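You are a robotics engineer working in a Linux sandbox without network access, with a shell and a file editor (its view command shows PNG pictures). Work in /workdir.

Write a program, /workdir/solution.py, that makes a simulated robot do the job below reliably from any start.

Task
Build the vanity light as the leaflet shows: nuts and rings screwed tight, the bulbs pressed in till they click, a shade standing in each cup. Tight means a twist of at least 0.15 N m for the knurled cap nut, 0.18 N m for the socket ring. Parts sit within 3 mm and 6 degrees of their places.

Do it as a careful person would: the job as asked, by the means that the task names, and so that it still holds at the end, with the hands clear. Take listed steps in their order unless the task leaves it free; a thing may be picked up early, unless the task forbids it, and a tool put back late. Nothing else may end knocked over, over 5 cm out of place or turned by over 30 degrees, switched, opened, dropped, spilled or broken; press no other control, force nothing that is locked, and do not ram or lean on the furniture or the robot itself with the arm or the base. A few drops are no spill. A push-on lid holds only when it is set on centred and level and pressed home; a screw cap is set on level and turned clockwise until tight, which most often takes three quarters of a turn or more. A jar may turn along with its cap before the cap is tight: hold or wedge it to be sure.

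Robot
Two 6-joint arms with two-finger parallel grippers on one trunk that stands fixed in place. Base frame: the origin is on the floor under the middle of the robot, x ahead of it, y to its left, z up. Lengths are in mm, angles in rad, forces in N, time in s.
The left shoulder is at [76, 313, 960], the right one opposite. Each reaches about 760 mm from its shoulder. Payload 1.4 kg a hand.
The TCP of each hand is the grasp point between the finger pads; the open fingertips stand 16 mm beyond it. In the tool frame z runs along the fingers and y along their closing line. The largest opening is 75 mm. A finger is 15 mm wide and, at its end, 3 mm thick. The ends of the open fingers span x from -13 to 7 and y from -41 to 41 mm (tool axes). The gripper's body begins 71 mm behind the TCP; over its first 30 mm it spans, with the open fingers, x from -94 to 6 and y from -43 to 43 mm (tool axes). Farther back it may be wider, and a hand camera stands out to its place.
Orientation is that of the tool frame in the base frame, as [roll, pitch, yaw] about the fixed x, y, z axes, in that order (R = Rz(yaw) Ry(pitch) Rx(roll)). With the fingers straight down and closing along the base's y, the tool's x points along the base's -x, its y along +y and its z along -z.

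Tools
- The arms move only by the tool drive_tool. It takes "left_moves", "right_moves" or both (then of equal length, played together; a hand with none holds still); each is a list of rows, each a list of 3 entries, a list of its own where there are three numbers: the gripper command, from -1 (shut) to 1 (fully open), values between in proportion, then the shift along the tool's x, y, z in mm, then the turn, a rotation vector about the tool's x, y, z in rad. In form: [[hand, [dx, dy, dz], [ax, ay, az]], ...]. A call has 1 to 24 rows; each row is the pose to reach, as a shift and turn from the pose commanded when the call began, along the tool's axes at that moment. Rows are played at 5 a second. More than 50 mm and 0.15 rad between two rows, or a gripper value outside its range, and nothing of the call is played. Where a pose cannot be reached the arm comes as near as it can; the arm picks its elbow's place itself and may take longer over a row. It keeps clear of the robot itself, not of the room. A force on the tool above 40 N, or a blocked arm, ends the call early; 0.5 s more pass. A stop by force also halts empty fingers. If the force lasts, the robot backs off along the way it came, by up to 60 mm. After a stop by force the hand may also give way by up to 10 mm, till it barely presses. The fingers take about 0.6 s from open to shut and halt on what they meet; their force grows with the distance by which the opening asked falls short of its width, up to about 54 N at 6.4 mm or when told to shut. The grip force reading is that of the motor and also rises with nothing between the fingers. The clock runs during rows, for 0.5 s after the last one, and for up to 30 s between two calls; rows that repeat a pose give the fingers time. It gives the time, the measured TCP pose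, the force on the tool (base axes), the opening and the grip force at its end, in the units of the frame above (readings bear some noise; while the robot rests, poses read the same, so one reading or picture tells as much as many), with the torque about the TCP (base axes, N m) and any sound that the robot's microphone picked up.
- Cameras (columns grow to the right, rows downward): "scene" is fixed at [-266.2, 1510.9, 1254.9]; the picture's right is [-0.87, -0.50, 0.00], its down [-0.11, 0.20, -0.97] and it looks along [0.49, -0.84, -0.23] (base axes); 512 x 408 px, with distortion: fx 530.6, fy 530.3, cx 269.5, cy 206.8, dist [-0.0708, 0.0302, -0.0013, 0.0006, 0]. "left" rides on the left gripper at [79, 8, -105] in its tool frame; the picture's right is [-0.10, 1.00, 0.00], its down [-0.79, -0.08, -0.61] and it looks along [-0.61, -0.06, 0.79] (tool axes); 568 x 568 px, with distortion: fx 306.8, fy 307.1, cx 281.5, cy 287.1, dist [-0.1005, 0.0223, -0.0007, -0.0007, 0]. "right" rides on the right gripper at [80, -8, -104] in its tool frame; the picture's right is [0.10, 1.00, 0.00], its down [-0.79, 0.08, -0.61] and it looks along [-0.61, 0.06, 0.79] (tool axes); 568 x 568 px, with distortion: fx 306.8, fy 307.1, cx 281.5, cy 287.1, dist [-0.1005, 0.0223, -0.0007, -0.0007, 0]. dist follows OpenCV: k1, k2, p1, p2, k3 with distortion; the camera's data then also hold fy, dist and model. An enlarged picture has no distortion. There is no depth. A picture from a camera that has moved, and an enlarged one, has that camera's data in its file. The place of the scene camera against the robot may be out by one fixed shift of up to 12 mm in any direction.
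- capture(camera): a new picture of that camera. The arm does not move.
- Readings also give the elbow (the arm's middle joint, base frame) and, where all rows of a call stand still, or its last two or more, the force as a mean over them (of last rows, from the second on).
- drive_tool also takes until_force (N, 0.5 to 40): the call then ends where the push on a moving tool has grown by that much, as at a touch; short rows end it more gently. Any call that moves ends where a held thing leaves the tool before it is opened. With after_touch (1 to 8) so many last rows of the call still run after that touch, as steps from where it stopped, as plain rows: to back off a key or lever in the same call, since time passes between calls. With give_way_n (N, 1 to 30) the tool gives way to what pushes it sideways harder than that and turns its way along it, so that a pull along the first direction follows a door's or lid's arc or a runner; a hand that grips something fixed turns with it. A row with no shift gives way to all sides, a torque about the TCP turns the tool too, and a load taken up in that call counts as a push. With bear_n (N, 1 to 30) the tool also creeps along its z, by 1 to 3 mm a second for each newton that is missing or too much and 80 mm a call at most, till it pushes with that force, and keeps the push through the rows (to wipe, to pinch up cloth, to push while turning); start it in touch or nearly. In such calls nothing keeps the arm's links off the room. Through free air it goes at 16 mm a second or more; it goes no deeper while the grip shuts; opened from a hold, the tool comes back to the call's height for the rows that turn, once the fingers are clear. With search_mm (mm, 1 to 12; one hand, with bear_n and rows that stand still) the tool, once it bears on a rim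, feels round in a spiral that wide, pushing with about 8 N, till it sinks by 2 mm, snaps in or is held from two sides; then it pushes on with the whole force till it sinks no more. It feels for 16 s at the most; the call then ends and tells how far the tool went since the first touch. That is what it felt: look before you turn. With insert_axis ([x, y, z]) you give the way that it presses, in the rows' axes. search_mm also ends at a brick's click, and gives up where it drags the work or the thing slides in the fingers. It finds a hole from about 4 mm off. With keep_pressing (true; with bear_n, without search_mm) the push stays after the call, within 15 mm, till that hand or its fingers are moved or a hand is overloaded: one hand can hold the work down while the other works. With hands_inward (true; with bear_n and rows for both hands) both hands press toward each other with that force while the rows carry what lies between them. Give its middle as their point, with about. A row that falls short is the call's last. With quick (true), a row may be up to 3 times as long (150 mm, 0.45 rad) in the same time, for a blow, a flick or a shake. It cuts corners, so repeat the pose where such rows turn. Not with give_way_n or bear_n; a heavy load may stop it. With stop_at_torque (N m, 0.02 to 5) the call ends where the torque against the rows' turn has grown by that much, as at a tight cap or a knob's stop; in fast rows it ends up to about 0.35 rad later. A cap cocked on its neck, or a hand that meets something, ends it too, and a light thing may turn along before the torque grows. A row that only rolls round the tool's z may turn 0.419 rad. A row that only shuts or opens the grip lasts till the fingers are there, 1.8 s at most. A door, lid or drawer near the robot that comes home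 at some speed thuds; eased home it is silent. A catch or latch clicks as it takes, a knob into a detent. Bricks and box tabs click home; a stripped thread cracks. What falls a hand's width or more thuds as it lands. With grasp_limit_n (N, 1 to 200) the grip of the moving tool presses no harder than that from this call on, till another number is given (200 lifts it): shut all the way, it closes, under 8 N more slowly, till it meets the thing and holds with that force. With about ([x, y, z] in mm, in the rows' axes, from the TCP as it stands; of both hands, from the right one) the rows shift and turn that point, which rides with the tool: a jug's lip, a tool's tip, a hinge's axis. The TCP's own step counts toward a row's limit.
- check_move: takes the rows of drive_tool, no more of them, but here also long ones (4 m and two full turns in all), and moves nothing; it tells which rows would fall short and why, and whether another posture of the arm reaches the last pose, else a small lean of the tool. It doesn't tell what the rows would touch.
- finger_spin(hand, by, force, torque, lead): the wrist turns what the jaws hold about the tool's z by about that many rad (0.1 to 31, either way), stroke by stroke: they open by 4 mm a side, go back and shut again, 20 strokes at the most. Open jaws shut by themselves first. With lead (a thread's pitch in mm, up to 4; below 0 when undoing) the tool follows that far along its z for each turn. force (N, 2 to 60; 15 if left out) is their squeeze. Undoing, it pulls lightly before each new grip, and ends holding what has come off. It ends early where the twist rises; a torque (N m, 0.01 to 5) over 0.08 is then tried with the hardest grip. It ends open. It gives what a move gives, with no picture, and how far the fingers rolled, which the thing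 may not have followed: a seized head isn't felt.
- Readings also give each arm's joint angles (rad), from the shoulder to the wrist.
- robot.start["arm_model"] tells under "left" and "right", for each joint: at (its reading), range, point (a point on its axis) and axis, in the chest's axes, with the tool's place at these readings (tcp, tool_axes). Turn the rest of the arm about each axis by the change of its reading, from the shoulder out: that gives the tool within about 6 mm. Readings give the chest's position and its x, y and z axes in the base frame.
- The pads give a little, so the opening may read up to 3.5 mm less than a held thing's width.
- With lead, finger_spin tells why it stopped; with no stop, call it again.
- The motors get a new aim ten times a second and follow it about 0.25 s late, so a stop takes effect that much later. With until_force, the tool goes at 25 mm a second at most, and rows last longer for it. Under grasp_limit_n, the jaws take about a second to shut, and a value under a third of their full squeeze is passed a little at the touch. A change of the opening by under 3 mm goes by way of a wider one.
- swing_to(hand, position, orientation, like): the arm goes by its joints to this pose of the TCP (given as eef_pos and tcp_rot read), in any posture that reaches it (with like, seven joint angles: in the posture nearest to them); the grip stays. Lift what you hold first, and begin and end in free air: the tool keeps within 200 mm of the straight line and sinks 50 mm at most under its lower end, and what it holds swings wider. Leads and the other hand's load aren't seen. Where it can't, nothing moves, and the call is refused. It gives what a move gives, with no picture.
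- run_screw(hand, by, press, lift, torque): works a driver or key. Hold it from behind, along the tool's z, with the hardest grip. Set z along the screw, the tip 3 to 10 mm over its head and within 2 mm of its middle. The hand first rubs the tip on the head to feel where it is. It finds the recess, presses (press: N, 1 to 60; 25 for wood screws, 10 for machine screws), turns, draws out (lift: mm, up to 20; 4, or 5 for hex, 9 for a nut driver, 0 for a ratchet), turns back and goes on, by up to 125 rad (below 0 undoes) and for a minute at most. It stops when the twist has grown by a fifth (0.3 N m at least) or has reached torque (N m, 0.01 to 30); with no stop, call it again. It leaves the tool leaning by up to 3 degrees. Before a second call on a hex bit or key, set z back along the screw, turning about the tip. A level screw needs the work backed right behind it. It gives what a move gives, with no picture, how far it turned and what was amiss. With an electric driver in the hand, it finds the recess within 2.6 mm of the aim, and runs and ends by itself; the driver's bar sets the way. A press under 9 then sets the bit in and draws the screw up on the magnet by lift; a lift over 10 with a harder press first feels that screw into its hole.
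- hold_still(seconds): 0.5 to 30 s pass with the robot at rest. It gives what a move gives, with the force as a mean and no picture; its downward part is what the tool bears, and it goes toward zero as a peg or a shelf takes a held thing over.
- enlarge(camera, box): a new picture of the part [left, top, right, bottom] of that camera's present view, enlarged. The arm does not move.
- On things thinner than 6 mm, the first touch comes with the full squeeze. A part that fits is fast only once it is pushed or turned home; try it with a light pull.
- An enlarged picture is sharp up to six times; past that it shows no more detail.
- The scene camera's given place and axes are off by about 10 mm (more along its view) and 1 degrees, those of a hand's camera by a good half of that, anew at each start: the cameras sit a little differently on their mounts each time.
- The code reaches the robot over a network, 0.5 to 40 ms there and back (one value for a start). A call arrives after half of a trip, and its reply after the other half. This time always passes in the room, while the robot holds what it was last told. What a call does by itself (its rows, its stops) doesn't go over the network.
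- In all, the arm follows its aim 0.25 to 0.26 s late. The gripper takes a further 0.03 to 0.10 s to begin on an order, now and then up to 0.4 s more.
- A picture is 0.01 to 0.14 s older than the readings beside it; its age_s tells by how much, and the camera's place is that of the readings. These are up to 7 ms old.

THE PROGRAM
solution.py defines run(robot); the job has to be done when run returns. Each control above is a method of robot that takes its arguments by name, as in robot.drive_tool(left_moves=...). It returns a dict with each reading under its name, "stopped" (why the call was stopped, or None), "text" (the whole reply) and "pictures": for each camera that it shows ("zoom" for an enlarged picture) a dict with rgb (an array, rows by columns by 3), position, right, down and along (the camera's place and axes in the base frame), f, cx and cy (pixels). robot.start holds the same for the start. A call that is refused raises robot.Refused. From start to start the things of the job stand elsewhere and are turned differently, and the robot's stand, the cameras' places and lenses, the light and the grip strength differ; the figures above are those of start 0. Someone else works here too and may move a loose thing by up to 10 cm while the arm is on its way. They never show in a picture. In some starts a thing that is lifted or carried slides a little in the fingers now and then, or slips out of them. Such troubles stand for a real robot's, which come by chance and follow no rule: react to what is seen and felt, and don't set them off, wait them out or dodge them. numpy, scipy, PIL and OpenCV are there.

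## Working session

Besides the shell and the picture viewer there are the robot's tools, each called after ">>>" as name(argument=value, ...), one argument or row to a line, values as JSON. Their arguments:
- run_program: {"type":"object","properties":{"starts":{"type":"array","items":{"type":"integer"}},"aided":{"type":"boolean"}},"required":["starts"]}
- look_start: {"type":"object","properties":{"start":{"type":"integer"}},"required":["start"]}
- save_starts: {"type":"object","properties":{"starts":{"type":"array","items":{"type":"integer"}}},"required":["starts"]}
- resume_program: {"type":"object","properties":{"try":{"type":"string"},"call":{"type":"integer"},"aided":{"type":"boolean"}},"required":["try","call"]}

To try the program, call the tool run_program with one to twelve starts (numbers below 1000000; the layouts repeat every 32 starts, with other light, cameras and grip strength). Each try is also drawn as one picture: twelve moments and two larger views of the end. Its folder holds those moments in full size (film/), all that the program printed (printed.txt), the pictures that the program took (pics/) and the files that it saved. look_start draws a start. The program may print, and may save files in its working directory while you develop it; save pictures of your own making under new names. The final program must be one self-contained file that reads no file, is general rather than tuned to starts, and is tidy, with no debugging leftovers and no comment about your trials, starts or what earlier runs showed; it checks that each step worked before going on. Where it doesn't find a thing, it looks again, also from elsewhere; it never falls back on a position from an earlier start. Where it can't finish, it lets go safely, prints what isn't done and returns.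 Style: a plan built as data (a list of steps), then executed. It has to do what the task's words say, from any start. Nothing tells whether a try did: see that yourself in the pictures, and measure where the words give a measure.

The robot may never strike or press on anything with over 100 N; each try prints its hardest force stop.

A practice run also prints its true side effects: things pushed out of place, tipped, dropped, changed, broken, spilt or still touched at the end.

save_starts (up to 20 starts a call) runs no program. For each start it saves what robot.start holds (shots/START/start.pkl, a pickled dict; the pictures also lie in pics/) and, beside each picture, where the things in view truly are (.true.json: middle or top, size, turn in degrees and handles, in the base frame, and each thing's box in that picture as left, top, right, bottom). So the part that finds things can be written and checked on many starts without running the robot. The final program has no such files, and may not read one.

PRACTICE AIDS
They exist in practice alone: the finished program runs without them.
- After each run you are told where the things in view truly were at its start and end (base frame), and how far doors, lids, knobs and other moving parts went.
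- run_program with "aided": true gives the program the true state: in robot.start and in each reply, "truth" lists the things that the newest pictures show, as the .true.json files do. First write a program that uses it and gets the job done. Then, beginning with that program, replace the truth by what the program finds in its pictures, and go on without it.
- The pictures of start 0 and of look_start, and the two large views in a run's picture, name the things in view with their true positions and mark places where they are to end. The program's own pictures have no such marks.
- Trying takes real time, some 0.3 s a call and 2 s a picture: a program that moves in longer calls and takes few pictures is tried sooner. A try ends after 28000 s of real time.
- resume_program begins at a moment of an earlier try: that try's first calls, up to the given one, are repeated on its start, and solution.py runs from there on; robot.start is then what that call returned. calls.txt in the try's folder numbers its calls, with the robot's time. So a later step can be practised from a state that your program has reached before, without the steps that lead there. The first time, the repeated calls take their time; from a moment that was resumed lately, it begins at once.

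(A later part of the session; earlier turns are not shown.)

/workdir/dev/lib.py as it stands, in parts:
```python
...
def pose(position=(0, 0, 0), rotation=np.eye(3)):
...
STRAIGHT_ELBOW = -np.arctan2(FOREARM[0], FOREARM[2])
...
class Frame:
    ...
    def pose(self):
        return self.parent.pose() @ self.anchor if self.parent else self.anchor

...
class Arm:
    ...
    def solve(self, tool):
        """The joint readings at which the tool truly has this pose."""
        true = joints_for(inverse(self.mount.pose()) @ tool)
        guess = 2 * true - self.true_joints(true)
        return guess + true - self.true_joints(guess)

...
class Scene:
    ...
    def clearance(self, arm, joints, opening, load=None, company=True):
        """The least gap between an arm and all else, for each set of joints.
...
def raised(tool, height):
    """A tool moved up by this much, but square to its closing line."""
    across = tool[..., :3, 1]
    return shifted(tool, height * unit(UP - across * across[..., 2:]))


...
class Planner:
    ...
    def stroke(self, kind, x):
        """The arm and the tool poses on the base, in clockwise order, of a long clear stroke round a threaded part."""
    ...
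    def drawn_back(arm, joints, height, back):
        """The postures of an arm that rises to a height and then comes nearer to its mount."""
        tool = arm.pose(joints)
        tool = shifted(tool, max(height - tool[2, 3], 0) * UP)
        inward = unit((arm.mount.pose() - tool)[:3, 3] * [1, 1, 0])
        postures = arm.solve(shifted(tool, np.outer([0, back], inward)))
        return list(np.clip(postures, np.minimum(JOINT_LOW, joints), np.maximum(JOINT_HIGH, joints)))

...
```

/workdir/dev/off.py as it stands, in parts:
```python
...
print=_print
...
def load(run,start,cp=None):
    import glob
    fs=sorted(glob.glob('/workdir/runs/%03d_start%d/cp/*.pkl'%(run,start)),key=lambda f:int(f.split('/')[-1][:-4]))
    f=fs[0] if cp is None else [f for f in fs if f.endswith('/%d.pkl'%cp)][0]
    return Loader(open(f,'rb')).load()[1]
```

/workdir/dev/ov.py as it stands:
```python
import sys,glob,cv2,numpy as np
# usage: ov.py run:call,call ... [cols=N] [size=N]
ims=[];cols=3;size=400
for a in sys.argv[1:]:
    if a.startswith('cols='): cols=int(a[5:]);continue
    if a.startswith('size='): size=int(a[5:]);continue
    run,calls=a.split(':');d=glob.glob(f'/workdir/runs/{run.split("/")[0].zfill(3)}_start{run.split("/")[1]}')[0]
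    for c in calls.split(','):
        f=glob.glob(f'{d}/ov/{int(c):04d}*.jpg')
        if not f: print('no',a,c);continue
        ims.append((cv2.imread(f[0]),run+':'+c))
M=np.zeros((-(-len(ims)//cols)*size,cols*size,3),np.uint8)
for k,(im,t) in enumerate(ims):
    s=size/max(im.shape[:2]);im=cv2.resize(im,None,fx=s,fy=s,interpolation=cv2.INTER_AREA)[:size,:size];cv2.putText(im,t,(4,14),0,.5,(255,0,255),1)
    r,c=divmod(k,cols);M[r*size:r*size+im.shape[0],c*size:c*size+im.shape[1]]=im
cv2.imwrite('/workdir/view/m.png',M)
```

```bash
cd /workdir; cat dev/src/h_planning.py; cat dev/harness.py dev/xfull.py
```

```text
# --------------------------------------------------------------------------
# Planning: how to hold a part, from where to look, and which way to go
# --------------------------------------------------------------------------

Handling = namedtuple('Handling', 'width heights squeeze')
Fit = namedtuple('Fit', 'clear mouth rest seat slant short beyond')
Choice = namedtuple('Choice', 'cost arm grasp')

# The width between the pads, how high over the part's foot the fingertips may end, and the grip force.
HANDLING = {
    'bar': Handling(56.0, (2.5,), 50),
    'nut': Handling(22.8, (3.0,), 35),
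    'sleeve': Handling(29.8, (3.5,), 35),
    'cup': Handling(56.9, (3.0,), 35),
    'ring': Handling(32.3, (8.0, 15.5), 35),
    'bulb': Handling(15.3, (22.0, 29.0, 35.0), 28),
    'shade': Handling(49.1, (48.0, 62.0), 20),
}
# The height of a part's foot on the base: clear of all, where it meets its mouth, where it comes to rest, and at the end.
# Then its slant at the mouth, how far short of it it is set down (past it, if it goes in and not over), and how far beyond it is dragged.
FITS = {
    'bar': Fit(SOCKET_TOP, SOCKET_TOP, 29.8, 29.8, 0.1, 3.5, 11),
    'nut': Fit(STUD_TOP, STUD_TOP, 45.0, 38.7, 0.18, 3.5, 11),
    'sleeve': Fit(SOCKET_TOP, SOCKET_TOP, 38.7, 38.7, 0.14, 3.5, 11),
    'cup': Fit(SOCKET_TOP, SOCKET_TOP, 58.5, 58.5, 0.14, 3.5, 9),
    'ring': Fit(SOCKET_TOP, SOCKET_TOP, 67.0, 62.6, 0.14, 3.5, 11),
    'bulb': Fit(SOCKET_TOP, SOCKET_TOP, 81.0, 81.0, 0.16, -3.0, 8),
    'shade': Fit(135.0, 74.4, 62.3, 62.3, 0.06, -1.5, 8),
}
SCREWING_HEIGHT = {'nut': 5.0, 'ring': 16.5}  # of the fingertips over the seat
STROKE_STEP = 0.08
HEADINGS = np.arange(36) * np.pi / 18
LEAST_GAP, HOVER = 1.5, 40.0
DETOUR = 12.0  # what it costs to set a part down and take it anew


def opening_for(kind):
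    return min(HANDLING[kind].width + 16, FULL_OPENING)


def fingertip_drop(tilt):
    """How far the fingertips reach below the pinch."""
    corners = np.array([(FINGER_FRONT, 0, FINGER[0, 0]), (FINGER[0, 1], 0, FINGER[0, 0])]) - PINCH
    return -(tool_axes(0, tilt)[..., 2, :] @ corners.T).min(-1)


def grasps_of(kind):
    """Tool poses in a part's axes, a row for each way to hold it and a column for each heading, and the rows' costs."""
    if kind == 'bar':
        along, tilt, lean = grid(np.arange(-60, 61, 20), np.arange(0, 0.7, 0.2), np.arange(-4, 5) * 0.13)
        height = HANDLING[kind].heights[0] + fingertip_drop(tilt) - 30 * np.abs(np.tan(lean))
        grasps = pose(np.c_[along, 0 * along, height], tool_axes(0, tilt, lean)) @ pose(-PINCH)
        return pose(rotation=about(UP, HEADINGS[::18])) @ grasps[:, None], (along / 30) ** 2 + tilt + 12 * np.abs(lean)
    tilt, tip, back = grid(np.arange(-14, 15) * 0.15, HANDLING[kind].heights, (0, 5) if kind == 'bulb' else (0,))
    height = tip + fingertip_drop(tilt)
    grasps = pose(np.outer(height, UP), tool_axes(0, tilt)) @ pose(-PINCH - np.outer(back, UP))
    costs = (tilt - 0.3) ** 2 + 0.02 * (tip - tip.min()) + back
    return pose(rotation=about(UP, HEADINGS)) @ grasps[:, None], costs


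GRASPS = {kind: grasps_of(kind) for kind in HANDLING}


def raised(tool, height):
    """A tool moved up by this much, but square to its closing line."""
    across = tool[..., :3, 1]
    return shifted(tool, height * unit(UP - across * across[..., 2:]))


def from_above(tools):
    return [raised(tools, height) for height in (0, HOVER / 2, HOVER)]


def strain(joints):
    """How awkward a posture is; endless beyond the joints' limits."""
    room = np.minimum(joints - JOINT_LOW, JOINT_HIGH - joints)
    cost = (np.exp(-room / [0.1, 0.1, 0.25, 0.1, 0.15, 0.1]) * [2, 2, 4, 2, 2, 2]).sum(-1)
    return np.where(room.min(-1) > 0, cost + 0.3 * joints[..., 4] ** 2 + 0.1 * joints[..., 5] ** 2, np.inf)


def spins_of(kind):
    """The turns about its own axis that leave a part looking the same."""
    return pose(rotation=about(UP, HEADINGS[::18 if kind in ('bar', 'bulb') else 1]))


def load_of(arm):
    """Points of what an arm carries, in its tool's axes."""
    return carry(arm.held.anchor, arm.held.shape.skin()[::2]) if arm.held else None


class Planner:
    def __init__(self, scene):
        self.scene = scene

    def costs(self, arm, stages, opening, ample=4.0):
        """The cost of each of some tool poses that are given stage by stage; a gap that is not ample is dear."""
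        joints = arm.solve(np.array(stages))
        costs = strain(joints).max(0)
        gaps = np.full(costs.shape, FAR_ENOUGH)
        for stage in joints:
            left = np.isfinite(costs) & (gaps > LEAST_GAP)
            if left.any():
                gaps[left] = np.minimum(gaps[left], self.scene.clearance(arm, stage[left], opening, company=False))
        return np.where(gaps > LEAST_GAP, costs + 0.5 * np.maximum(6 - gaps, 0) + 6 * np.maximum(ample - gaps, 0), np.inf)

    def grasp_costs(self, kind, where, stages=from_above):
        """For each arm and grasp, the cost of holding a part at this pose."""
        tools = where @ GRASPS[kind][0]
        level = (np.abs(tools[..., 2, 1]) < (1 if kind == 'bar' else 0.2)) & (tools[..., 2, 2] < -0.3)
        costs = np.full((2,) + level.shape, np.inf)
        for i, arm in enumerate(self.scene.arms):
            costs[i, level] = self.costs(arm, stages(tools[level]), opening_for(kind)) if level.any() else np.inf
        return costs

    def placement(self, kind, x):
        """The lowest pose at which a part has to be held for its place, and the tool's stages on the way there."""
        fit = FITS[kind]
        lowest = fit.rest + (14 if kind == 'bar' else 0)
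        slant = pose(PINCH, about(-LEFT, 0 if kind == 'bar' else fit.slant)) @ pose(-PINCH)

        def stages(tools):
            rises = np.linspace(0, fit.clear + 12 - lowest, 4)
            return [shifted(tools, rise * UP) for rise in rises] + [shifted(tools, (fit.mouth - lowest) * UP) @ slant]
        return self.scene.base.pose() @ pose((x, 0, lowest)), stages

    def match(self, kind, picking, placing):
        """The best arm and grasp for both ends of a carry."""
        grasps, costs = GRASPS[kind]
        shifts = range(0, grasps.shape[1], grasps.shape[1] // len(spins_of(kind)))
        totals = costs[:, None] + picking + 1.5 * np.min([np.roll(placing, shift, -1) for shift in shifts], 0)
        side, row, column = np.unravel_index(totals.argmin(), totals.shape)
        return Choice(totals.min(), self.scene.arms[side], grasps[row, column])

    def choose(self, kind, places):
        """The part for the first of these places, so that the others are served well too, and how to take it."""
        parts = [part for part in self.scene.loose() if part.kind == kind]
        if not parts:
            raise Trouble(f'no {kind} is in sight')
        picking = {part: self.grasp_costs(kind, part.pose()) for part in parts}
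        placing = [self.grasp_costs(kind, *self.placement(kind, x)) for x in places[:len(parts)]]
        direct = {part: [self.match(kind, picking[part], costs) for costs in placing] for part in parts}
        part = min(permutations(parts, len(placing)), key=lambda order: sum(
            min(direct[part][i].cost, DETOUR if np.isfinite(picking[part]).any() else 9 * DETOUR / (i + 1))
            for i, part in enumerate(order)))[0]
        best = direct[part][0]
        if best.cost > DETOUR:
            best = min(best, self.detour(part, placing[0]), key=lambda option: option.cost)
        if not np.isfinite(best.cost):
            raise Trouble(f'the {kind} cannot be brought to its place')
        return part, best

    def detour(self, part, placing):
        """The best way to take a part to a free spot from which it can go on."""
        picking, best = self.grasp_costs(part.kind, part.pose()), Choice(np.inf, None, None)
        for _, there, onward in self.stopovers(part, part.pose(), placing) if np.isfinite(picking).any() else ():
            first = self.match(part.kind, picking, there)
            best = min(best, first._replace(cost=first.cost + onward + DETOUR / 2), key=lambda option: option.cost)
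        return best

    def hemmed_in(self, needed):
        """The loose parts that will be in the way or out of reach when the lamp has grown up to their turn."""
        anchors, found = {part: part.anchor for part in self.scene.loose()}, []
        for kind in dict.fromkeys(kind for kind, _ in needed):
            seats = dict(zip((part for part in anchors if part.kind == kind), (x for key, x in needed if key == kind)))
            for part, x in seats.items():
                part.anchor = pose((x, 0, FITS[kind].seat))
            for part in seats if kind != 'bar' else ():
                seat, part.anchor = part.anchor, anchors[part]
                under_bar = (np.abs(carry(part.anchor, part.shape.skin())[:, :2]) < [168, 31]).all(1).any()
                if under_bar or self.grasp_costs(kind, part.pose()).min() > DETOUR:
                    found.append(part)
                part.anchor = seat
        for part, anchor in anchors.items():
            part.anchor = anchor
        return found

    def spots(self, kind):
        """A few free places on the table; the bar's jut out over the edge."""
        if kind == 'bar':
            ahead, aside, yaws = grid([14, 40, 70], np.arange(-100, 101, 25), [np.pi / 2])
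        else:
            ahead, aside, yaws = grid(np.arange(45, 220, 25), np.arange(-300, 301, 25), [0])
        places = self.scene.table.pose() @ pose(np.c_[ahead, aside, 0 * ahead], about(UP, yaws))
        room = self.scene.room_at(carry(places, SHAPES[kind].skin()[::4])).min(1)
        merit = np.minimum(room, 60) - 0.15 * length(places[:, :2, 3] - [400, 0]) - 0.5 * ahead * (kind == 'bar')
        room[places[:, 0, 3] < 265] = 0
        chosen = []
        for i in np.argsort(-merit):
            if room[i] > 8 and len(chosen) < 8 and all(length(places[i, :3, 3] - other[:3, 3]) > 45 for other in chosen):
                chosen.append(places[i])
        return chosen

    def stopovers(self, part, was, placing):
        """Ways to leave a part on the table, each with the grasp costs there and the cost of the carry onward.

        A part that was not upright may also be laid on its side.
        """
        kind, rests = part.kind, pose(rotation=about(UP, HEADINGS[:18:6] if part.kind == 'bulb' else [0]))
        if was[2, 2] < 0.95:
            lying = tipped(kind, np.pi / 2) @ pose(rotation=about(UP, np.arctan2(was[2, 1], -was[2, 0])))
            rests = [*rests, *pose(rotation=about(UP, HEADINGS[::3])) @ lying]
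        self.scene.things.remove(part)
        spots = [place @ rest for place in self.spots(kind) for rest in rests]
        options = [(spot, self.grasp_costs(kind, spot)) for spot in spots
                   if self.scene.room_at(carry(spot, part.shape.skin()[::4])).min() > 6]
        self.scene.things.append(part)
        return [(spot, there, min(self.match(kind, there, placing).cost, DETOUR * (5 - spot[2, 2]))) for spot, there in options]

    def best_spin(self, arm, where, stages=from_above):
        """The cost and the best turn about its axis for bringing the carried part to a pose."""
        spins = spins_of(arm.held.kind)
        costs = self.costs(arm, stages(where @ spins @ inverse(arm.held.anchor)), opening_for(arm.held.kind), 2.0)
        return costs.min(), spins[costs.argmin()]

    def stroke(self, kind, x):
        """The arm and the tool poses on the base, in clockwise order, of a long clear stroke round a threaded part."""
        tilts, headings = np.arange(-0.15, 1.25, 0.1)[:, None], np.pi / 2 - np.arange(-30, 31) * STROKE_STEP
        heights = FITS[kind].seat + SCREWING_HEIGHT[kind] + fingertip_drop(tilts)
        tools = pose(x * AHEAD + heights[..., None] * UP, tool_axes(headings, tilts)) @ pose(-PINCH)
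        options = []
        for arm in self.scene.arms:
            costs = self.costs(arm, [self.scene.base.pose() @ tools], HANDLING[kind].width + 10, 2.5)
            reach = self.costs(arm, from_above(self.scene.base.pose() @ tools[:, ::2]), HANDLING[kind].width + 10, 2.5)
            for count in range(2, 13):
                worst = np.lib.stride_tricks.sliding_window_view(costs, 2 * count + 1, 1).max(2)[:, ::2]
                totals = 25 / count + 0.5 * worst + 0.2 * reach[:, :worst.shape[1]]
                row, first = np.unravel_index(totals.argmin(), totals.shape)
                options.append((totals.min(), arm, tools[row, 2 * first:2 * (first + count) + 1]))
        cost, arm, tools = min(options, key=lambda option: option[0])
        if not np.isfinite(cost):
            raise Trouble(f'there is no room to turn the {kind}')
        return arm, tools

    def viewpoint(self, arm, target, heading, slant, distance, lowest):
        """Joints from which the camera looks at a point about as asked, or None."""
        swing, dip, stretch = grid(np.linspace(-0.6, 0.6, 9), np.linspace(-0.3, 0.45, 6), np.linspace(-0.2, 0.4, 5))
        axes = tool_axes(heading + swing, slant + dip - 0.21)
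        eyes = target - (distance * (1 + stretch))[:, None] * tool_axes(heading + swing, slant + dip)[..., 2]
        tools = pose(eyes - axes @ arm.camera.anchor[:3, 3], axes)
        joints = arm.solve(tools)
        costs = swing ** 2 + 2 * dip ** 2 + 4 * stretch ** 2 + 0.05 * strain(joints)
        order = [i for i in np.argsort(costs) if np.isfinite(costs[i]) and tools[i, 2, 3] > lowest]
        for some in np.array_split(order, len(order) // 20 + 1) if order else ():
            good = self.scene.clearance(arm, joints[some], FULL_OPENING) > 25
            if good.any():
                return joints[some[good.argmax()]]
        return None

    @staticmethod
    def drawn_back(arm, joints, height, back):
        """The postures of an arm that rises to a height and then comes nearer to its mount."""
        tool = arm.pose(joints)
        tool = shifted(tool, max(height - tool[2, 3], 0) * UP)
        inward = unit((arm.mount.pose() - tool)[:3, 3] * [1, 1, 0])
        postures = arm.solve(shifted(tool, np.outer([0, back], inward)))
        return list(np.clip(postures, np.minimum(JOINT_LOW, joints), np.maximum(JOINT_HIGH, joints)))

    def way(self, arm, target):
        """The shortest clear path of a few simple ones, or None."""
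        paths = [[arm.joints, target]]
        for height, back, forth in zip(*grid(TABLE_HEIGHT + np.array([0, 90, 130, 180, 240, 310]), *[(0, 70, 160)] * 2)):
            paths.append([arm.joints] + self.drawn_back(arm, arm.joints, height, back)
                         + self.drawn_back(arm, target, height, forth)[::-1] + [target])
        opening, load = max(arm.opening, 10), load_of(arm)
        ends = self.scene.clearance(arm, np.array([arm.joints, target]), opening, load)
        paths.sort(key=lambda path: row_sizes(np.array(path)).sum())
        for room, path in product((20, 10, 4), paths):
            samples = spaced(path, 14)
            gone = np.cumsum(row_sizes(np.vstack([arm.joints, samples])))
            needed = np.minimum(room, np.minimum(ends[0] + room / 200 * gone, ends[1] + room / 200 * (gone[-1] - gone)) - 4)
            if all((self.scene.clearance(arm, samples[first::3], opening, load) > needed[first::3]).all()
                   for first in range(min(3, len(samples)))):
                return path[1:]
        return None
# ---------------- development harness ----------------
import pickle,io,os,time,traceback,json
np.set_printoptions(precision=2,suppress=True,linewidth=200,sign=' ')
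DEV=dict(calls=0,t=0,pics=0,robot=None,overlays=True)
def say(*a):
    with open('log.txt','a') as f: print('%4d %6.1f'%(DEV['calls'],DEV['t']),*[('%.2f'%x if isinstance(x,float) else '' if isinstance(x,Thing) else x) for x in a],file=f)
def tw(v): return np.r_[v[:3],np.degrees(v[3:])]
class Proxy:
    def __init__(s,r): s.start=r.start;s.Refused=r.Refused
    def __reduce__(s): return (get_proxy,())
    def __getattr__(s,name):
        def call(**k):
            try: r=getattr(DEV['robot'],name)(**k)
            except s.Refused as e: say('REFUSED',name,str(e)[:300]);raise
            finally: DEV['calls']+=1
            DEV['t']=r.get('t',DEV['t']);DEV['last']=r
            if r.get('truth'): DEV['truth']=r['truth']
            extra=[l for l in r.get('text','').split('\n') if l and not l.startswith(('t:','left_','right_','chest','left joints','right joints')) and name not in('capture','enlarge')]
            if extra or r.get('stopped'): say('  TEXT',name,r.get('stopped'),' | '.join(extra)[:400])
            return r
        return call
def get_proxy(): return DEV['proxy']
def overlay(s,view,things,cam=None):
    cam=view.arm.camera.pose();hands=s.hands(cam);im=view.rgb.copy()
    for t in things:
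        o=view.outline(t.shape,inverse(cam)@t.pose(),s.blockers(cam,t.middle(),t.radius,t)+hands)
        for p in o.pixels: cv2.circle(im,tuple(np.int32(p*16)),16,(0,255,0) if t.kind!='base' else (0,120,255),-1,cv2.LINE_AA,4)
    return im
def wrap(cls,name,after=None,before=None):
    if not hasattr(cls,name): return
    f=getattr(cls,name);static=isinstance(cls.__dict__.get(name),staticmethod)
    def g(*a,**k):
        m=before(*a,**k) if before else None
        try: r=f(*a,**k)
        except Trouble as e:
            if not getattr(e,'told',0): say('TROUBLE in',name,e);e.told=1
            raise
        if after: after(r,m,*a,**k)
        return r
    setattr(cls,name,staticmethod(g) if static else g)
def _obs(r,m,s,view,things,*a,**k):
    say('  see',view.arm.side[0],'wide' if view.distortion.any() else 'zoom',' '.join('%s%.2f'%(t.kind[:3],q) for t,q in r.items()))
    if DEV['overlays']:
        os.makedirs('ov',exist_ok=True);cv2.imwrite('ov/%04d.jpg'%DEV['calls'],overlay(s,view,things)[...,::-1],[1,88])
wrap(Scene,'observe',_obs)
def _fol(r,m,arm,path,*a,**k):
    T=arm.pose();W=arm.pose(np.array(path[-1]))
    say('  mv',arm.side[0],len(path),'at',T[:3,3].round(0),'asked',((path[-1]-m)*1e3).round(0),'err',((arm.joints-path[-1])*1e3).round(0),(T-W)[:3,3].round(1),'lag',((arm.aim-arm.joints)*1e3).round(0),'F',arm.reply[arm.side+'_contact_force'],'w',arm.opening)
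wrap(Arm,"follow",_fol,lambda arm,*a,**k:arm.joints.copy())
wrap(Arm,'set_grip',lambda r,m,arm,*a,**k:say('  grip',arm.side[0],a,arm.opening,arm.reply[arm.side+'_finger_force']))
def brief(x):
    if isinstance(x,Arm): return x.side
    if isinstance(x,Thing): return '%s(%d,%d,%d)'%(x.kind,*x.pose()[:3,3])
    if isinstance(x,(int,float,str)): return str(x)[:12]
    if hasattr(x,'kind'): return x.kind
    return ''
for _n in ('take_stock','find_base','pick','set_down','enter','lower','let_go','withdraw','tighten','check_around','fetch','check_seat','press_home','make_room'):
    wrap(Worker,_n,None,lambda *a,_n=_n,**k:say(_n,' '.join(brief(x) for x in a[1:])))
wrap(Worker,'take_stock',lambda r,m,w:say('scene',[brief(t) for t in w.scene.things]))
_print=print
def print(*a,**k):
    if not k: say('PRINT',*a)
    _print(*a,**k)
def truly(w,part=None):
    part=part or next((a.held for a in w.scene.arms if a.held),None)
    ts=[t for t in DEV.get('truth',[]) if part and t['name'].endswith(part.kind)]
    if not ts: return ''
    b=w.scene.base.pose()[:3,3];tb=np.array([np.round((b[0]-40)/50)*50+40,np.round((b[1]-20)/50)*50+20,740])
    t=min(ts,key=lambda t:length(np.subtract(t['centre'],part.middle())))
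    return 'TRUE %s foot %d tilt %d yaw %d BEL %s'%((t['centre']-tb)[:2],t['foot_top_z'][0]-740,t['tilt'],t['yaw'],(part.middle()-b).round(1)[:2])+' %.1f'%(part.pose()[2,3]-b[2])
Worker.report=lambda s,*a:say('  >>',*[tw(x) if isinstance(x,np.ndarray) and x.shape==(6,) else x for x in a],truly(s) if a[0] in('entered','lowered','home') else truly(s,a[-1]) if isinstance(a[-1],Thing) else '')
Arm.report=lambda s,*a:say('    >',*a)
class Loader(pickle.Unpickler):
    def find_class(s,module,name):
        if module=='DEVMAIN': return globals()[name]
        return super().find_class(module,name)
import sys,types
_m=sys.modules['DEVMAIN']=types.ModuleType('DEVMAIN')
for _k,_v in list(globals().items()):
    if (isinstance(_v,type) and _v.__module__==Worker.__module__) or _k=='get_proxy': _v.__module__='DEVMAIN';setattr(_m,_k,_v)
class Saver(pickle.Pickler):
    def persistent_id(s,o): return next((k for k,v in SHAPES.items() if v is o),None) if isinstance(o,Shape) else None
Loader.persistent_load=lambda s,k:SHAPES[k]
def checkpoint(w,tag,**extra):
    os.makedirs('cp',exist_ok=True);Saver(open('cp/%d.pkl'%DEV['calls'],'wb')).dump((DEV['calls'],w,extra));say('CHECKPOINT',tag,'cpu %.0f'%time.process_time())
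def begin(robot,resume=None):
    DEV['robot']=robot;DEV['proxy']=Proxy(robot)
    if resume:
        DEV['calls'],w,extra=Loader(open(resume,'rb')).load();return w,extra
    return Worker(DEV['proxy'],list(dict.fromkeys((s.kind,s.place) for s in PLAN if s.kind))),{}
def guarded(f):
    def run(robot):
        try: f(robot)
        except Exception: say(traceback.format_exc());_print(traceback.format_exc()[-300:])
    return run
def steps(w,todo):
    for i in todo:
        say('STEP',i,describe(PLAN[i]));checkpoint(w,'step %d'%i,step=i)
        if not w.carry_out(PLAN[i]): return False
    checkpoint(w,'end');return True
def _spin0(s,view,b): return (b.pose(),inverse(view.arm.camera.pose())@b.pose())
def _spin1(r,m,s,view,b):
    ts=[t for t in DEV.get('truth',[]) if t['name'].endswith('bulb')]
    yaw=lambda T:np.degrees(np.arctan2(T[1,0],T[0,0]))
    t=min(ts,key=lambda t:length(np.subtract(t['centre'],b.middle()))) if ts else None
    if t is None or length(np.subtract(t['centre'],b.middle()))>25: return say('  SPIN',yaw(m[0]),yaw(b.pose()))
    err=lambda T:(yaw(T)-t['yaw']+90)%180-90
    say('  SPIN','held' if view.arm.held else 'free','before %.0f after %.0f'%(err(m[0]),err(b.pose())))
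    os.makedirs('spin',exist_ok=True)
    pickle.dump(dict(pic=dict(rgb=view.rgb,f=view.focal[0],cx=view.centre[0],cy=view.centre[1]),seen=m[1],err=err(m[0]),held=bool(view.arm.held),opening=view.arm.opening,hand=inverse(view.arm.pose())@view.arm.camera.pose()),open('spin/%d.pkl'%DEV['calls'],'wb'))
wrap(Scene,'find_spin',_spin1,_spin0)
def _ff(sv,missing):
    if missing: os.makedirs('sv',exist_ok=True);[x.view.fields.clear() for x in sv.snapshots];Saver(open('sv/%d.pkl'%DEV['calls'],'wb')).dump((sv.scene,[tuple(x) for x in sv.snapshots],list(missing)));say('FALLEN?',missing)
    return len(sv.scene.things)
wrap(Survey,'find_fallen',lambda r,m,sv,missing:[say('FOUND',t,brief(t),t.pose()[:3,2]) for t in sv.scene.things[m:]],_ff)
ATTEMPTS=4
@guarded
def run(robot):
    w,_=begin(robot)
    w.take_stock()
    ok=steps(w,range(len(PLAN)))
    for arm in w.scene.arms: w.stand_clear(arm)
    print('END',ok,DEV['t'],'cpu %.0f'%time.process_time())
```

```bash
cd /workdir; W=230 dev/lg 29 9 300 345 | head -120
```

```text
 300 733.6 >> turned 33.44 0.05 22.20 19.60 -0.76 [1.46 2.03 1.61] 
 301 738.4 >> back [-2.29 -1.2 -4.55] 
 302 742.5 >> turned 35.20 0.04 22.50 24.60 2.43 [-0.34 2.08 -4.08] 
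 303 747.2 >> back [1.04 0.17 2.9 ] 
 304 751.1 >> turned 36.96 0.04 21.70 23.50 0.40 [1.48 1.97 2.75] 
 305 755.9 >> back [0.24 -0.32 0.45] 
 306 759.8 >> turned 38.72 0.09 22.20 22.40 0.09 [0.48 2.29 0.52] 
 307 764.5 >> back [0.1 -0.25 -0.02] 
 308 768.5 >> turned 40.48 0.06 22.10 23.00 0.10 [0.67 1.84 0.48] 
 309 773.2 >> back [0.02 -0.48 1.29] 
 310 776.9 >> turned 42.24 0.11 22.00 23.80 -0.80 [2.19 0.83 1.2 ] 
 311 781.6 >> back [-0.64 -0.89 -0.52] 
 312 785.6 >> turned 44.00 0.06 22.10 23.90 -0.44 [0.93 2.14 0.14] 
 313 790.3 >> back [0.29 0.07 -0.23] 
 314 794.2 >> turned 45.76 0.13 22.40 23.90 -0.27 [1.25 1.82 -0.01] 
 315 799.0 >> back [-0.21 0.19 -1.6 ] 
 316 803.0 >> turned 47.52 0.09 22.00 24.10 0.85 [-0.69 2.26 -1.28] 
 317 807.7 >> back [-0.5 -0.36 1.46] 
 318 811.6 >> turned 49.28 0.07 21.90 23.90 -0.17 [1.99 1.34 1.12] 
 319 816.4 >> back [0.19 0.07 -2.92] 
 320 820.1 >> turned 51.04 0.14 22.00 25.30 1.87 [-0.25 2.22 -2.16] 
 321 824.8 >> back [-0.77 -0.37 -1.49] 
 321 824.8 tighten right 0.07
 322 825.8 grip r (0 200) 21.60 50.40
 323 826.7 mv r 1 at [586 -89 802] asked [2 -1 -6 8 0 -22] err [2 -0 -1 -1 -1 19] [1.1 0.8 0.6] lag [3 -27 -18 16 1 -30] F [-4.2 -1.3 -4.3] w 21.60
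 323 826.7 >> tighten 0.07 
 324 827.6 mv r 1 at [587 -91 801] asked [-1 -11 26 -22 -8 -51] err [-3 -6 12 -11 3 34] [2.2 -1.5 0.3] lag [-1 -21 1 -4 -14 -45] F [10.5 1.7 0.5] w 21.60
 324 827.6 >> tighten 0.27 
 325 828.5 mv r 1 at [586 -88 801] asked [5 -6 13 -13 -12 -66] err [1 -4 10 -9 8 37] [1.1 1.3 0.2] lag [4 -23 3 -6 -19 -48] F [10.9 2.2 -1.2] w 21.70
 325 828.5 >> tighten 0.34 
 327 831.8 >> back [-0.4 -1.65 12.17] 
 328 833.5 mv r 4 at [584 -91 845] asked [-0 3 -125 122 0 0] err [1 -2 -4 9 -1 -2] [-1.2 0.1 1.7] lag [-1 23 -15 6 1 2] F [-8.3 -1.8 -0.7] w 32.60
 328 833.5 check_seat right nut(586,-85,778) 55.0 38.7 38.7
 329 833.5 see r zoom bas0.05 nut0.09
 329 833.5 see r zoom nut0.64
 329 833.5 >> seat [0.29 4.94 2.1 ] TRUE [0 -55] foot 39 tilt 0 yaw 67 BEL [5.1 -55.3] 40.8
 329 833.5 TROUBLE in check_seat the nut does not sit in its place
 329 833.5 PRINT screw tight the nut at +55 mm: the nut does not sit in its place
 329 833.5 withdraw right
 330 834.6 grip r (46.6,) 46.60 0.00
 331 836.9 TEXT drive_tool stopped in row 9 (right hand): the force on the tool passed its limit at 40 N (the readings are from after the stop); the commanded pose is now the measured one stops so far: 1 the hardest at 40 N | stop
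 332 837.7 TEXT swing_to None stops so far: 1 the hardest at 40 N
 333 838.4 TEXT swing_to None stops so far: 1 the hardest at 40 N
 333 838.4 TROUBLE in follow the right arm was stopped: stopped in row 9 (right hand): the force on the tool passed its limit at 40 N (the readings are from after the stop); the commanded pose is now the measured one
 333 838.4 PRINT screw tight the nut at +55 mm: the right arm was stopped: stopped in row 9 (right hand): the force on the tool passed its limit at 40 N (the readings are from after the stop); the commanded pose is now the measure
 333 838.4 withdraw right
 334 839.3 TEXT drive_tool None stops so far: 1 the hardest at 40 N
 334 839.3 grip r (60.2,) 60.20 0.10
 335 840.8 TEXT drive_tool stopped in row 5 (right hand): the force on the tool passed its limit at 40 N (the readings are from after the stop); the commanded pose is now the measured one stops so far: 2 the hardest at 40 N | stop
 336 841.5 TEXT swing_to None stops so far: 2 the hardest at 40 N
 337 842.3 TEXT swing_to None stops so far: 2 the hardest at 40 N
 337 842.3 TROUBLE in follow the right arm was stopped: stopped in row 5 (right hand): the force on the tool passed its limit at 40 N (the readings are from after the stop); the commanded pose is now the measured one
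 337 842.3 PRINT screw tight the nut at +55 mm: the right arm was stopped: stopped in row 5 (right hand): the force on the tool passed its limit at 40 N (the readings are from after the stop); the commanded pose is now the measure
 337 842.3 withdraw right
 338 843.2 TEXT drive_tool None stops so far: 2 the hardest at 40 N
 338 843.2 grip r (74.0,) 74.10 0.10
 339 844.5 TEXT drive_tool stopped in row 4 (right hand): the force on the tool passed its limit at 40 N (the readings are from after the stop); the commanded pose is now the measured one stops so far: 3 the hardest at 40 N | stop
 340 845.2 TEXT swing_to None stops so far: 3 the hardest at 40 N
 341 845.9 TEXT swing_to None stops so far: 3 the hardest at 40 N
 341 845.9 TROUBLE in follow the right arm was stopped: stopped in row 4 (right hand): the force on the tool passed its limit at 40 N (the readings are from after the stop); the commanded pose is now the measured one
 341 845.9 PRINT screw tight the nut at +55 mm: the right arm was stopped: stopped in row 4 (right hand): the force on the tool passed its limit at 40 N (the readings are from after the stop); the commanded pose is now the measure
 341 845.9 withdraw left
 342 846.8 TEXT drive_tool None stops so far: 3 the hardest at 40 N
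 342 846.8 grip l (46.3,) 46.40 0.00
 342 846.8 withdraw right
 343 847.6 TEXT drive_tool None stops so far: 3 the hardest at 40 N
 343 847.6 grip r (88.2,) 74.20 0.00
 344 848.9 TEXT drive_tool stopped in row 5 (right hand): the force on the tool passed its limit at 40 N (the readings are from after the stop); the commanded pose is now the measured one stops so far: 4 the hardest at 40 N | stop
 345 849.6 TEXT swing_to None stops so far: 4 the hardest at 40 N
```

```bash
cd /workdir; sed -n 326,336p runs/029_start9/calls.txt | cut -c1-400; ls runs/029_start9 runs/029_start9/cp runs/029_start9/film; grep -a "^ 331\|^ 335" runs/029_start9/log.txt | head -3; cat dev/off.py; grep -n "JOINT_LOW\|STRAIGHT_ELBOW" dev/src/a_geometry.py
```

```text
326 829.7 s drive_tool
327 831.8 s drive_tool
328 833.5 s drive_tool
329 833.5 s enlarge
330 834.6 s drive_tool
331 836.9 s drive_tool
332 837.7 s swing_to
333 838.4 s swing_to
334 839.3 s drive_tool
335 840.8 s drive_tool
336 841.5 s swing_to
runs/029_start9:
calls.txt
cp
film
film.png
log.txt
ov
pics
printed.txt
solution.py

runs/029_start9/cp:
106.pkl
235.pkl
258.pkl
40.pkl
82.pkl

runs/029_start9/film:
00_0s.png
01_27s.png
02_86s.png
03_109s.png
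04_159s.png
05_202s.png
06_284s.png
07_354s.png
08_494s.png
09_609s.png
10_799s.png
11_859s.png
 331  836.9   TEXT drive_tool stopped in row 9 (right hand): the force on the tool passed its limit at 40 N (the readings are from after the stop); the commanded pose is now the measured one stops so far: 1, the hardest at 40 N | stopped in row 9 (right hand): the force on the tool passed its limit at 40 N (the readings are from after the stop); the commanded pose is now the measured one
 335  840.8   TEXT drive_tool stopped in row 5 (right hand): the force on the tool passed its limit at 40 N (the readings are from after the stop); the commanded pose is now the measured one stops so far: 2, the hardest at 40 N | stopped in row 5 (right hand): the force on the tool passed its limit at 40 N (the readings are from after the stop); the commanded pose is now the measured one
import sys;sys.path.insert(0,'/workdir')
import importlib.util,os
src=open('/workdir/dev/lib.py').read()+open('/workdir/dev/harness.py').read()
exec(compile(src,'libh','exec'))
print=_print
DEV['proxy']=None
def load(run,start,cp=None):
    import glob
    fs=sorted(glob.glob('/workdir/runs/%03d_start%d/cp/*.pkl'%(run,start)),key=lambda f:int(f.split('/')[-1][:-4]))
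    f=fs[0] if cp is None else [f for f in fs if f.endswith('/%d.pkl'%cp)][0]
    return Loader(open(f,'rb')).load()[1]
113:STRAIGHT_ELBOW = -np.arctan2(FOREARM[0], FOREARM[2])
114:JOINT_LOW = np.array([-1.9, -1.45, STRAIGHT_ELBOW + 0.16, -3.04, -1.47, -2.0])
155:    elbow = bend + STRAIGHT_ELBOW
161:    return np.minimum(joints - JOINT_LOW, JOINT_HIGH - joints).min(-1)
```

```bash
cd /workdir; W=230 dev/lg 29 9 258 296 | grep -v "back\|turned" | tail -22; python3 dev/ov.py 29/9:329 size=568
```

```text
 258 559.5 see r zoom bas0.63 nut0.65
 258 559.5 >> seat [-0.15 0.67 1.83] TRUE [0 -55] foot 45 tilt 0 yaw 84 BEL [0.8 -54.9] 46.8
 258 559.5 STEP 5 screw tight the nut at +55 mm
 258 559.5 CHECKPOINT step 5 cpu 38
 259 563.5 mv r 14 at [579 -92 832] asked [-92 321 -761 767 528 1096] err [1 14 -1 22 -6 -3] [-6.4 -2.5 -8.3] lag [-6 -41 14 -37 17 14] F [6.5 3.2 -1.1] w 32.60
 259 563.5 check_seat right nut(587,-85,786) 55.0 38.7 46.5
 260 563.5 see r zoom bas0.01 nut0.10
 260 563.5 see r zoom nut0.31
 260 563.5 >> seat [-0.15 0.67 8.13] TRUE [0 -55] foot 45 tilt 0 yaw 84 BEL [0.8 -54.9] 46.8
 261 565.5 mv r 4 at [585 -90 811] asked [-1 -16 120 -141 6 2] err [0 -4 8 -7 -2 -0] [0.2 -0.1 -0 ] lag [-5 -23 5 -8 13 11] F [7.8 2.6 0.2] w 32.60
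 262 569.2 mv r 15 at [585 -83 817] asked [107 -4 7 -6 -714 -1766] err [-3 -13 6 -10 5 8] [2.6 0.3 5.7] lag [7 34 -25 25 -16 -19] F [-8.0 -5.0 -0.2] w 32.60
 262 569.2 >> stroke right 1.76 0.07 [-0.44 0.01 -0.9 ] 
```

View /workdir/view/m.png

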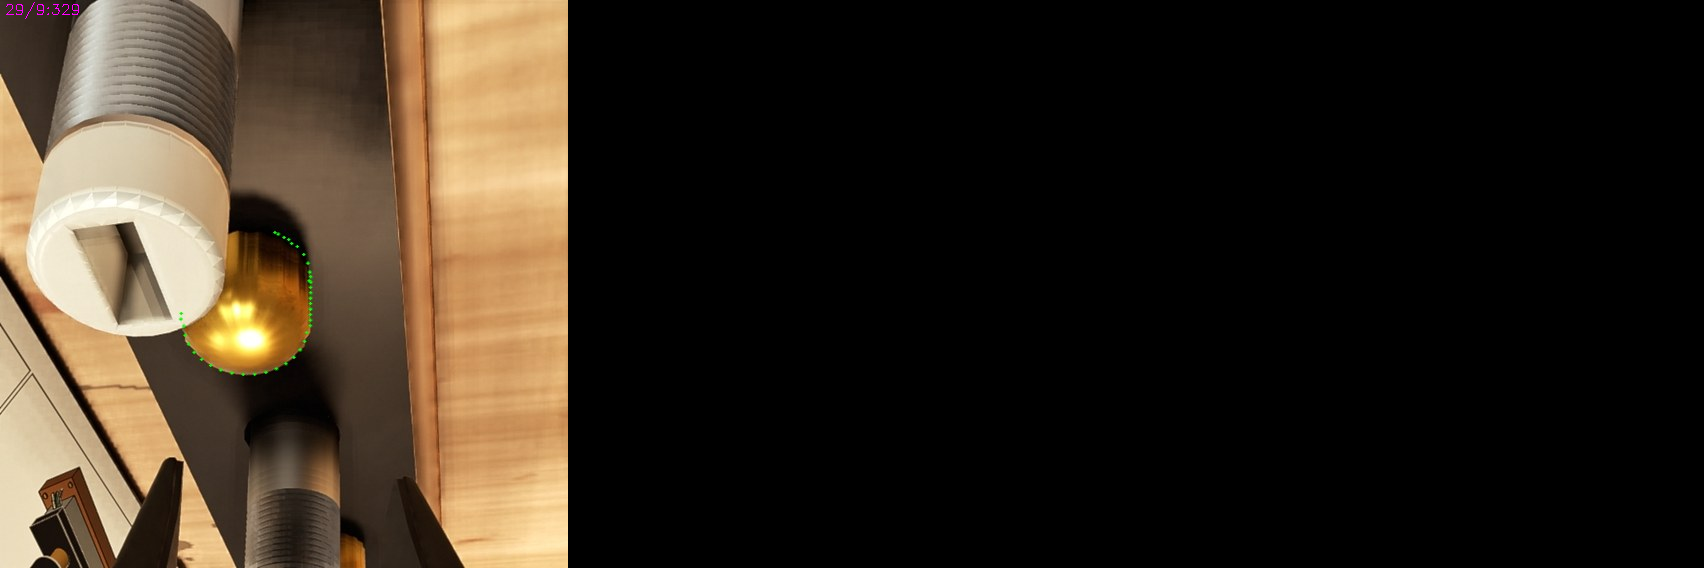

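```bash
cd /workdir; cat dev/src/a_geometry.py | sed -n 95,174p; ls runs/029_start9/pics | tail -5
```

```text
    return np.sqrt(np.einsum('...i,...i', vectors, vectors))


def unit(vectors):
    return vectors / (length(vectors)[..., None] + 1e-12)


def tool_axes(heading, tilt, lean=0.0):
    """Fingers down, tilted outward along the heading, then leant to a side."""
    return about(UP, heading) @ about(AHEAD, lean) @ about(-LEFT, tilt) @ np.diag([-1.0, 1.0, -1.0])


# --------------------------------------------------------------------------
# Arm geometry. Joints: base yaw, shoulder, elbow, wrist pitch, swing, roll.
# --------------------------------------------------------------------------

SHOULDER_OUT, UPPER_ARM, FOREARM, WRIST_DROP = 20.0, 264.0, np.array([245.0, 0.0, 60.0]), 74.0
WRIST_TO_TCP = np.array([44.0, 0.0, 166.3])
STRAIGHT_ELBOW = -np.arctan2(FOREARM[0], FOREARM[2])
JOINT_LOW = np.array([-1.9, -1.45, STRAIGHT_ELBOW + 0.16, -3.04, -1.47, -2.0])
JOINT_HIGH = np.array([1.9, 1.95, 1.35, -0.1, 1.47, 2.0])
DOWNWARD = np.diag([-1.0, 1.0, -1.0])


def chain(joints):
    """Tool pose and each joint's point and axis, seen from the arm's mount."""
    q = np.moveaxis(np.asarray(joints), -1, 0)
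    plane = about(UP, q[0])
    upper, fore, wrist = plane @ about(LEFT, np.cumsum(q[1:4], 0))
    swung = wrist @ about(AHEAD, q[4])
    axes = swung @ about(UP, q[5]) @ DOWNWARD
    shoulder = plane[..., 0] * SHOULDER_OUT
    elbow = shoulder + upper[..., 2] * UPPER_ARM
    knuckle = elbow + fore @ FOREARM
    centre = knuckle - wrist[..., 2] * WRIST_DROP
    points = np.stack([0 * shoulder, shoulder, elbow, knuckle, centre, centre], -2)
    hinges = np.stack([plane[..., 2]] + [plane[..., 1]] * 3 + [wrist[..., 0], swung[..., 2]], -2)
    return pose(centre + axes @ WRIST_TO_TCP, axes), points, hinges


def joint_twists(joints):
    """The tool's twist for a unit turn of each joint, seen from the mount."""
    _, points, hinges = chain(joints)
    return np.vstack([np.cross(points, hinges).T, hinges.T])


def joints_for(tool):
    """Joints for tool poses seen from the mount; out of reach, the elbow is straight."""
    axes = tool[..., :3, :3]
    centre = tool[..., :3, 3] - axes @ WRIST_TO_TCP
    yaw = np.arctan2(centre[..., 1], centre[..., 0])
    wrist = about(UP, -yaw) @ axes @ DOWNWARD
    pitch = np.arctan2(wrist[..., 0, 2], wrist[..., 2, 2])
    swing = -np.arcsin(np.clip(wrist[..., 1, 2], -1, 1))
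    roll = np.arctan2(wrist[..., 1, 0], wrist[..., 1, 1])
    out = length(centre[..., :2]) - SHOULDER_OUT + WRIST_DROP * np.sin(pitch)
    up = centre[..., 2] + WRIST_DROP * np.cos(pitch)
    fore = length(FOREARM)
    bend = np.arccos(np.clip((out ** 2 + up ** 2 - UPPER_ARM ** 2 - fore ** 2) / (2 * UPPER_ARM * fore), -1, 1))
    shoulder = np.arctan2(out, up) - np.arctan2(fore * np.sin(bend), UPPER_ARM + fore * np.cos(bend))
    elbow = bend + STRAIGHT_ELBOW
    return np.stack([yaw, shoulder, elbow, pitch - shoulder - elbow, swing, roll], -1)


def joint_room(joints):
    """How far the joints are from the nearest limit; negative beyond it."""
    return np.minimum(joints - JOINT_LOW, JOINT_HIGH - joints).min(-1)


def gravity_torques(joints):
    """The torques (N m) that the arm's own weight puts on its joints."""
    tool, points, hinges = chain(joints)
    hand = tool[..., :3, 3] + tool[..., :3, :3] @ [-35.0, 0.0, -110.0]
    links = [(1, 1.2, points[..., 1:3, :].mean(-2)), (2, 1.0, points[..., 2:4, :].mean(-2)),
             (3, 0.4, points[..., 3:5, :].mean(-2)), (5, 1.0, hand)]
    torques = 0
    for last_joint, mass, centre in links:
        moments = np.cross(centre[..., None, :] - points, -0.00981 * mass * UP)
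        torques = torques + (moments * hinges).sum(-1) * (np.arange(6) <= last_joint)
    return torques
300_zoom.png
302_zoom.json
302_zoom.png
378_zoom.json
378_zoom.png
```

```bash
cd /workdir/dev; cat > p6.py <<'E'
from off import *
w=load(29,9,258)
arm,tools=w.planner.stroke('nut',55.0)
T=w.scene.base.pose()@tools
for h in (0,10,40):
    j=arm.solve(raised(T[0],h));print(h,j,'elbow room',j[2]-STRAIGHT_ELBOW,arm.pose(j)[:3,3])
arm.joints=j
for z in np.linspace(arm.pose()[2,3],890,6):
    q=w.planner.drawn_back(arm,arm.joints,z,0)[0];print(q,q[2]-STRAIGHT_ELBOW,arm.pose(q)[:3,3],w.scene.clearance(arm,q[None],46.))
E
python3 p6.py; cat ../runs/029_start9/printed.txt | head -5 | cut -c1-200
```

```text
0 [ 0.33  1.16 -0.84 -0.68  0.39  0.85] elbow room 0.48926141971415293 [585.18 -89.61 801.15]
10 [ 0.33  1.16 -0.87 -0.64  0.39  0.85] elbow room 0.4613480252631629 [585.18 -89.61 811.15]
40 [ 0.33  1.16 -0.99 -0.52  0.39  0.85] elbow room 0.3415494533584639 [585.21 -89.62 841.15]
[ 0.33  1.16 -0.99 -0.52  0.39  0.85] 0.34155091763144696 [585.21 -89.62 841.15] [ 24.38]
[ 0.33  1.17 -1.05 -0.47  0.39  0.85] 0.2836207247940419 [585.21 -89.62 850.92] [ 30.]
[ 0.33  1.19 -1.13 -0.42  0.39  0.85] 0.20536141471888536 [585.21 -89.62 860.69] [ 30.]
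[ 0.33  1.24 -1.17 -0.32  0.39  0.85] 0.15999999999999992 [567.21 -96.1  842.51] [ 21.03]
[ 0.33  1.26 -1.17 -0.27  0.39  0.85] 0.15999999999999992 [ 552.83 -101.26  833.48] [ 11.83]
[ 0.33  1.24 -1.17 -0.25  0.39  0.85] 0.15999999999999992 [ 550.78 -101.98  842.37] [ 16.74]
screw tight the nut at +55 mm: the nut does not sit in its place
screw tight the nut at +55 mm: the right arm was stopped: stopped in row 9 (right hand): the force on the tool passed its limit at 40 N (the readings are from after the stop); the commanded pose is no
screw tight the nut at +55 mm: the right arm was stopped: stopped in row 5 (right hand): the force on the tool passed its limit at 40 N (the readings are from after the stop); the commanded pose is no
screw tight the nut at +55 mm: the right arm was stopped: stopped in row 4 (right hand): the force on the tool passed its limit at 40 N (the readings are from after the stop); the commanded pose is no
stand clear: the right arm was stopped: stopped in row 5 (right hand): the force on the tool passed its limit at 40 N (the readings are from after the stop); the commanded pose is now the measured one
```

```bash
cd /workdir; dev/sm 29 | sed -n '/start10/,/start13/p' | head -20; grep -a "seat\|check_seat" runs/029_start10/log.txt | grep -a -i "ring\|seat" | tail -24 | cut -c1-150
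```

```text
== 029_start10
 53 97.2 PRINT put on the bar at +0 mm: the right hand lost its hold
 98 172.2 PRINT put on the bar at +0 mm: the bar is not where it should be
 606 1408.1 PRINT screw tight the ring at -110 mm: the ring does not sit in its place
 662 1512.6 PRINT screw tight the ring at -110 mm: the ring does not sit in its place
 718 1616.7 PRINT screw tight the ring at -110 mm: the ring does not sit in its place
 774 1720.9 PRINT screw tight the ring at -110 mm: the ring does not sit in its place
 778 1728.0 PRINT END False 1728.00 cpu 115
 enters 11 drags 11
== 029_start13
 570 1275.3   >> seat [ 0.25 -0.55  0.14]  TRUE [ 0.  0.] foot 63 tilt 0 yaw 84 BEL [ -0.7 109.7] 67.2
 571 1279.3 check_seat left ring(532,28,807) -110.0 62.6 68.5
 572 1279.3   >> seat [ 1.22  0.34  4.3 ]  TRUE [ 0.  0.] foot 63 tilt 0 yaw 84 BEL [   0.1  108.8] 66.9
 605 1408.1 check_seat left ring(532,29,802) -110.0 62.6 62.6
 606 1408.1   >> seat [ 0.22  0.09  3.28]  TRUE [ 0.  0.] foot 63 tilt 0 yaw 84 BEL [ -0.1 109.8] 65.9
 606 1408.1 TROUBLE in check_seat the ring does not sit in its place
 647 1473.9   >> seat [-2.12 -2.53  3.06]  TRUE [ 0.  0.] foot 63 tilt 0 yaw 84 BEL [ -2.7 112.1] 65.7
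 649 1484.8 check_seat left ring(531,29,807) -110.0 62.6 68.5
 650 1484.8   >> seat [-0.39 -0.39 -0.2 ]  TRUE [ 0.  0.] foot 63 tilt 0 yaw 84 BEL [ -0.6 110.5] 62.4
 661 1512.6 check_seat left ring(531,29,802) -110.0 62.6 62.6
 662 1512.6   >> seat [-0.43 -0.11  3.33]  TRUE [ 0.  0.] foot 63 tilt 0 yaw 84 BEL [ -0.3 110.4] 65.9
 662 1512.6 TROUBLE in check_seat the ring does not sit in its place
 703 1578.2   >> seat [-1.66 -2.62  3.06]  TRUE [ 0.  0.] foot 63 tilt 0 yaw 84 BEL [ -2.9 111.7] 65.7
 705 1589.0 check_seat left ring(531,29,807) -110.0 62.6 68.5
 706 1589.0   >> seat [-0.41 -0.57 -0.18]  TRUE [ 0.  0.] foot 63 tilt 0 yaw 84 BEL [ -0.8 110.4] 62.4
 717 1616.7 check_seat left ring(531,29,802) -110.0 62.6 62.6
 718 1616.7   >> seat [-0.21 -0.13  3.25]  TRUE [ 0.  0.] foot 63 tilt 0 yaw 84 BEL [ -0.4 110.2] 65.9
 718 1616.7 TROUBLE in check_seat the ring does not sit in its place
 759 1682.7   >> seat [-1.58 -2.57  2.97]  TRUE [ 0.  0.] foot 63 tilt 0 yaw 84 BEL [ -2.8 111.6] 65.6
 761 1693.1 check_seat left ring(530,29,807) -110.0 62.6 68.5
 762 1693.1   >> seat [-0.41 -0.59 -0.2 ]  TRUE [ 0.  0.] foot 63 tilt 0 yaw 84 BEL [ -0.8 110.4] 62.4
 773 1720.9 check_seat left ring(531,29,802) -110.0 62.6 62.6
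 774 1720.9   >> seat [ 0.1   0.04  3.29]  TRUE [ 0.  0.] foot 63 tilt 0 yaw 84 BEL [ -0.2 109.9] 65.9
 774 1720.9 TROUBLE in check_seat the ring does not sit in its place
```

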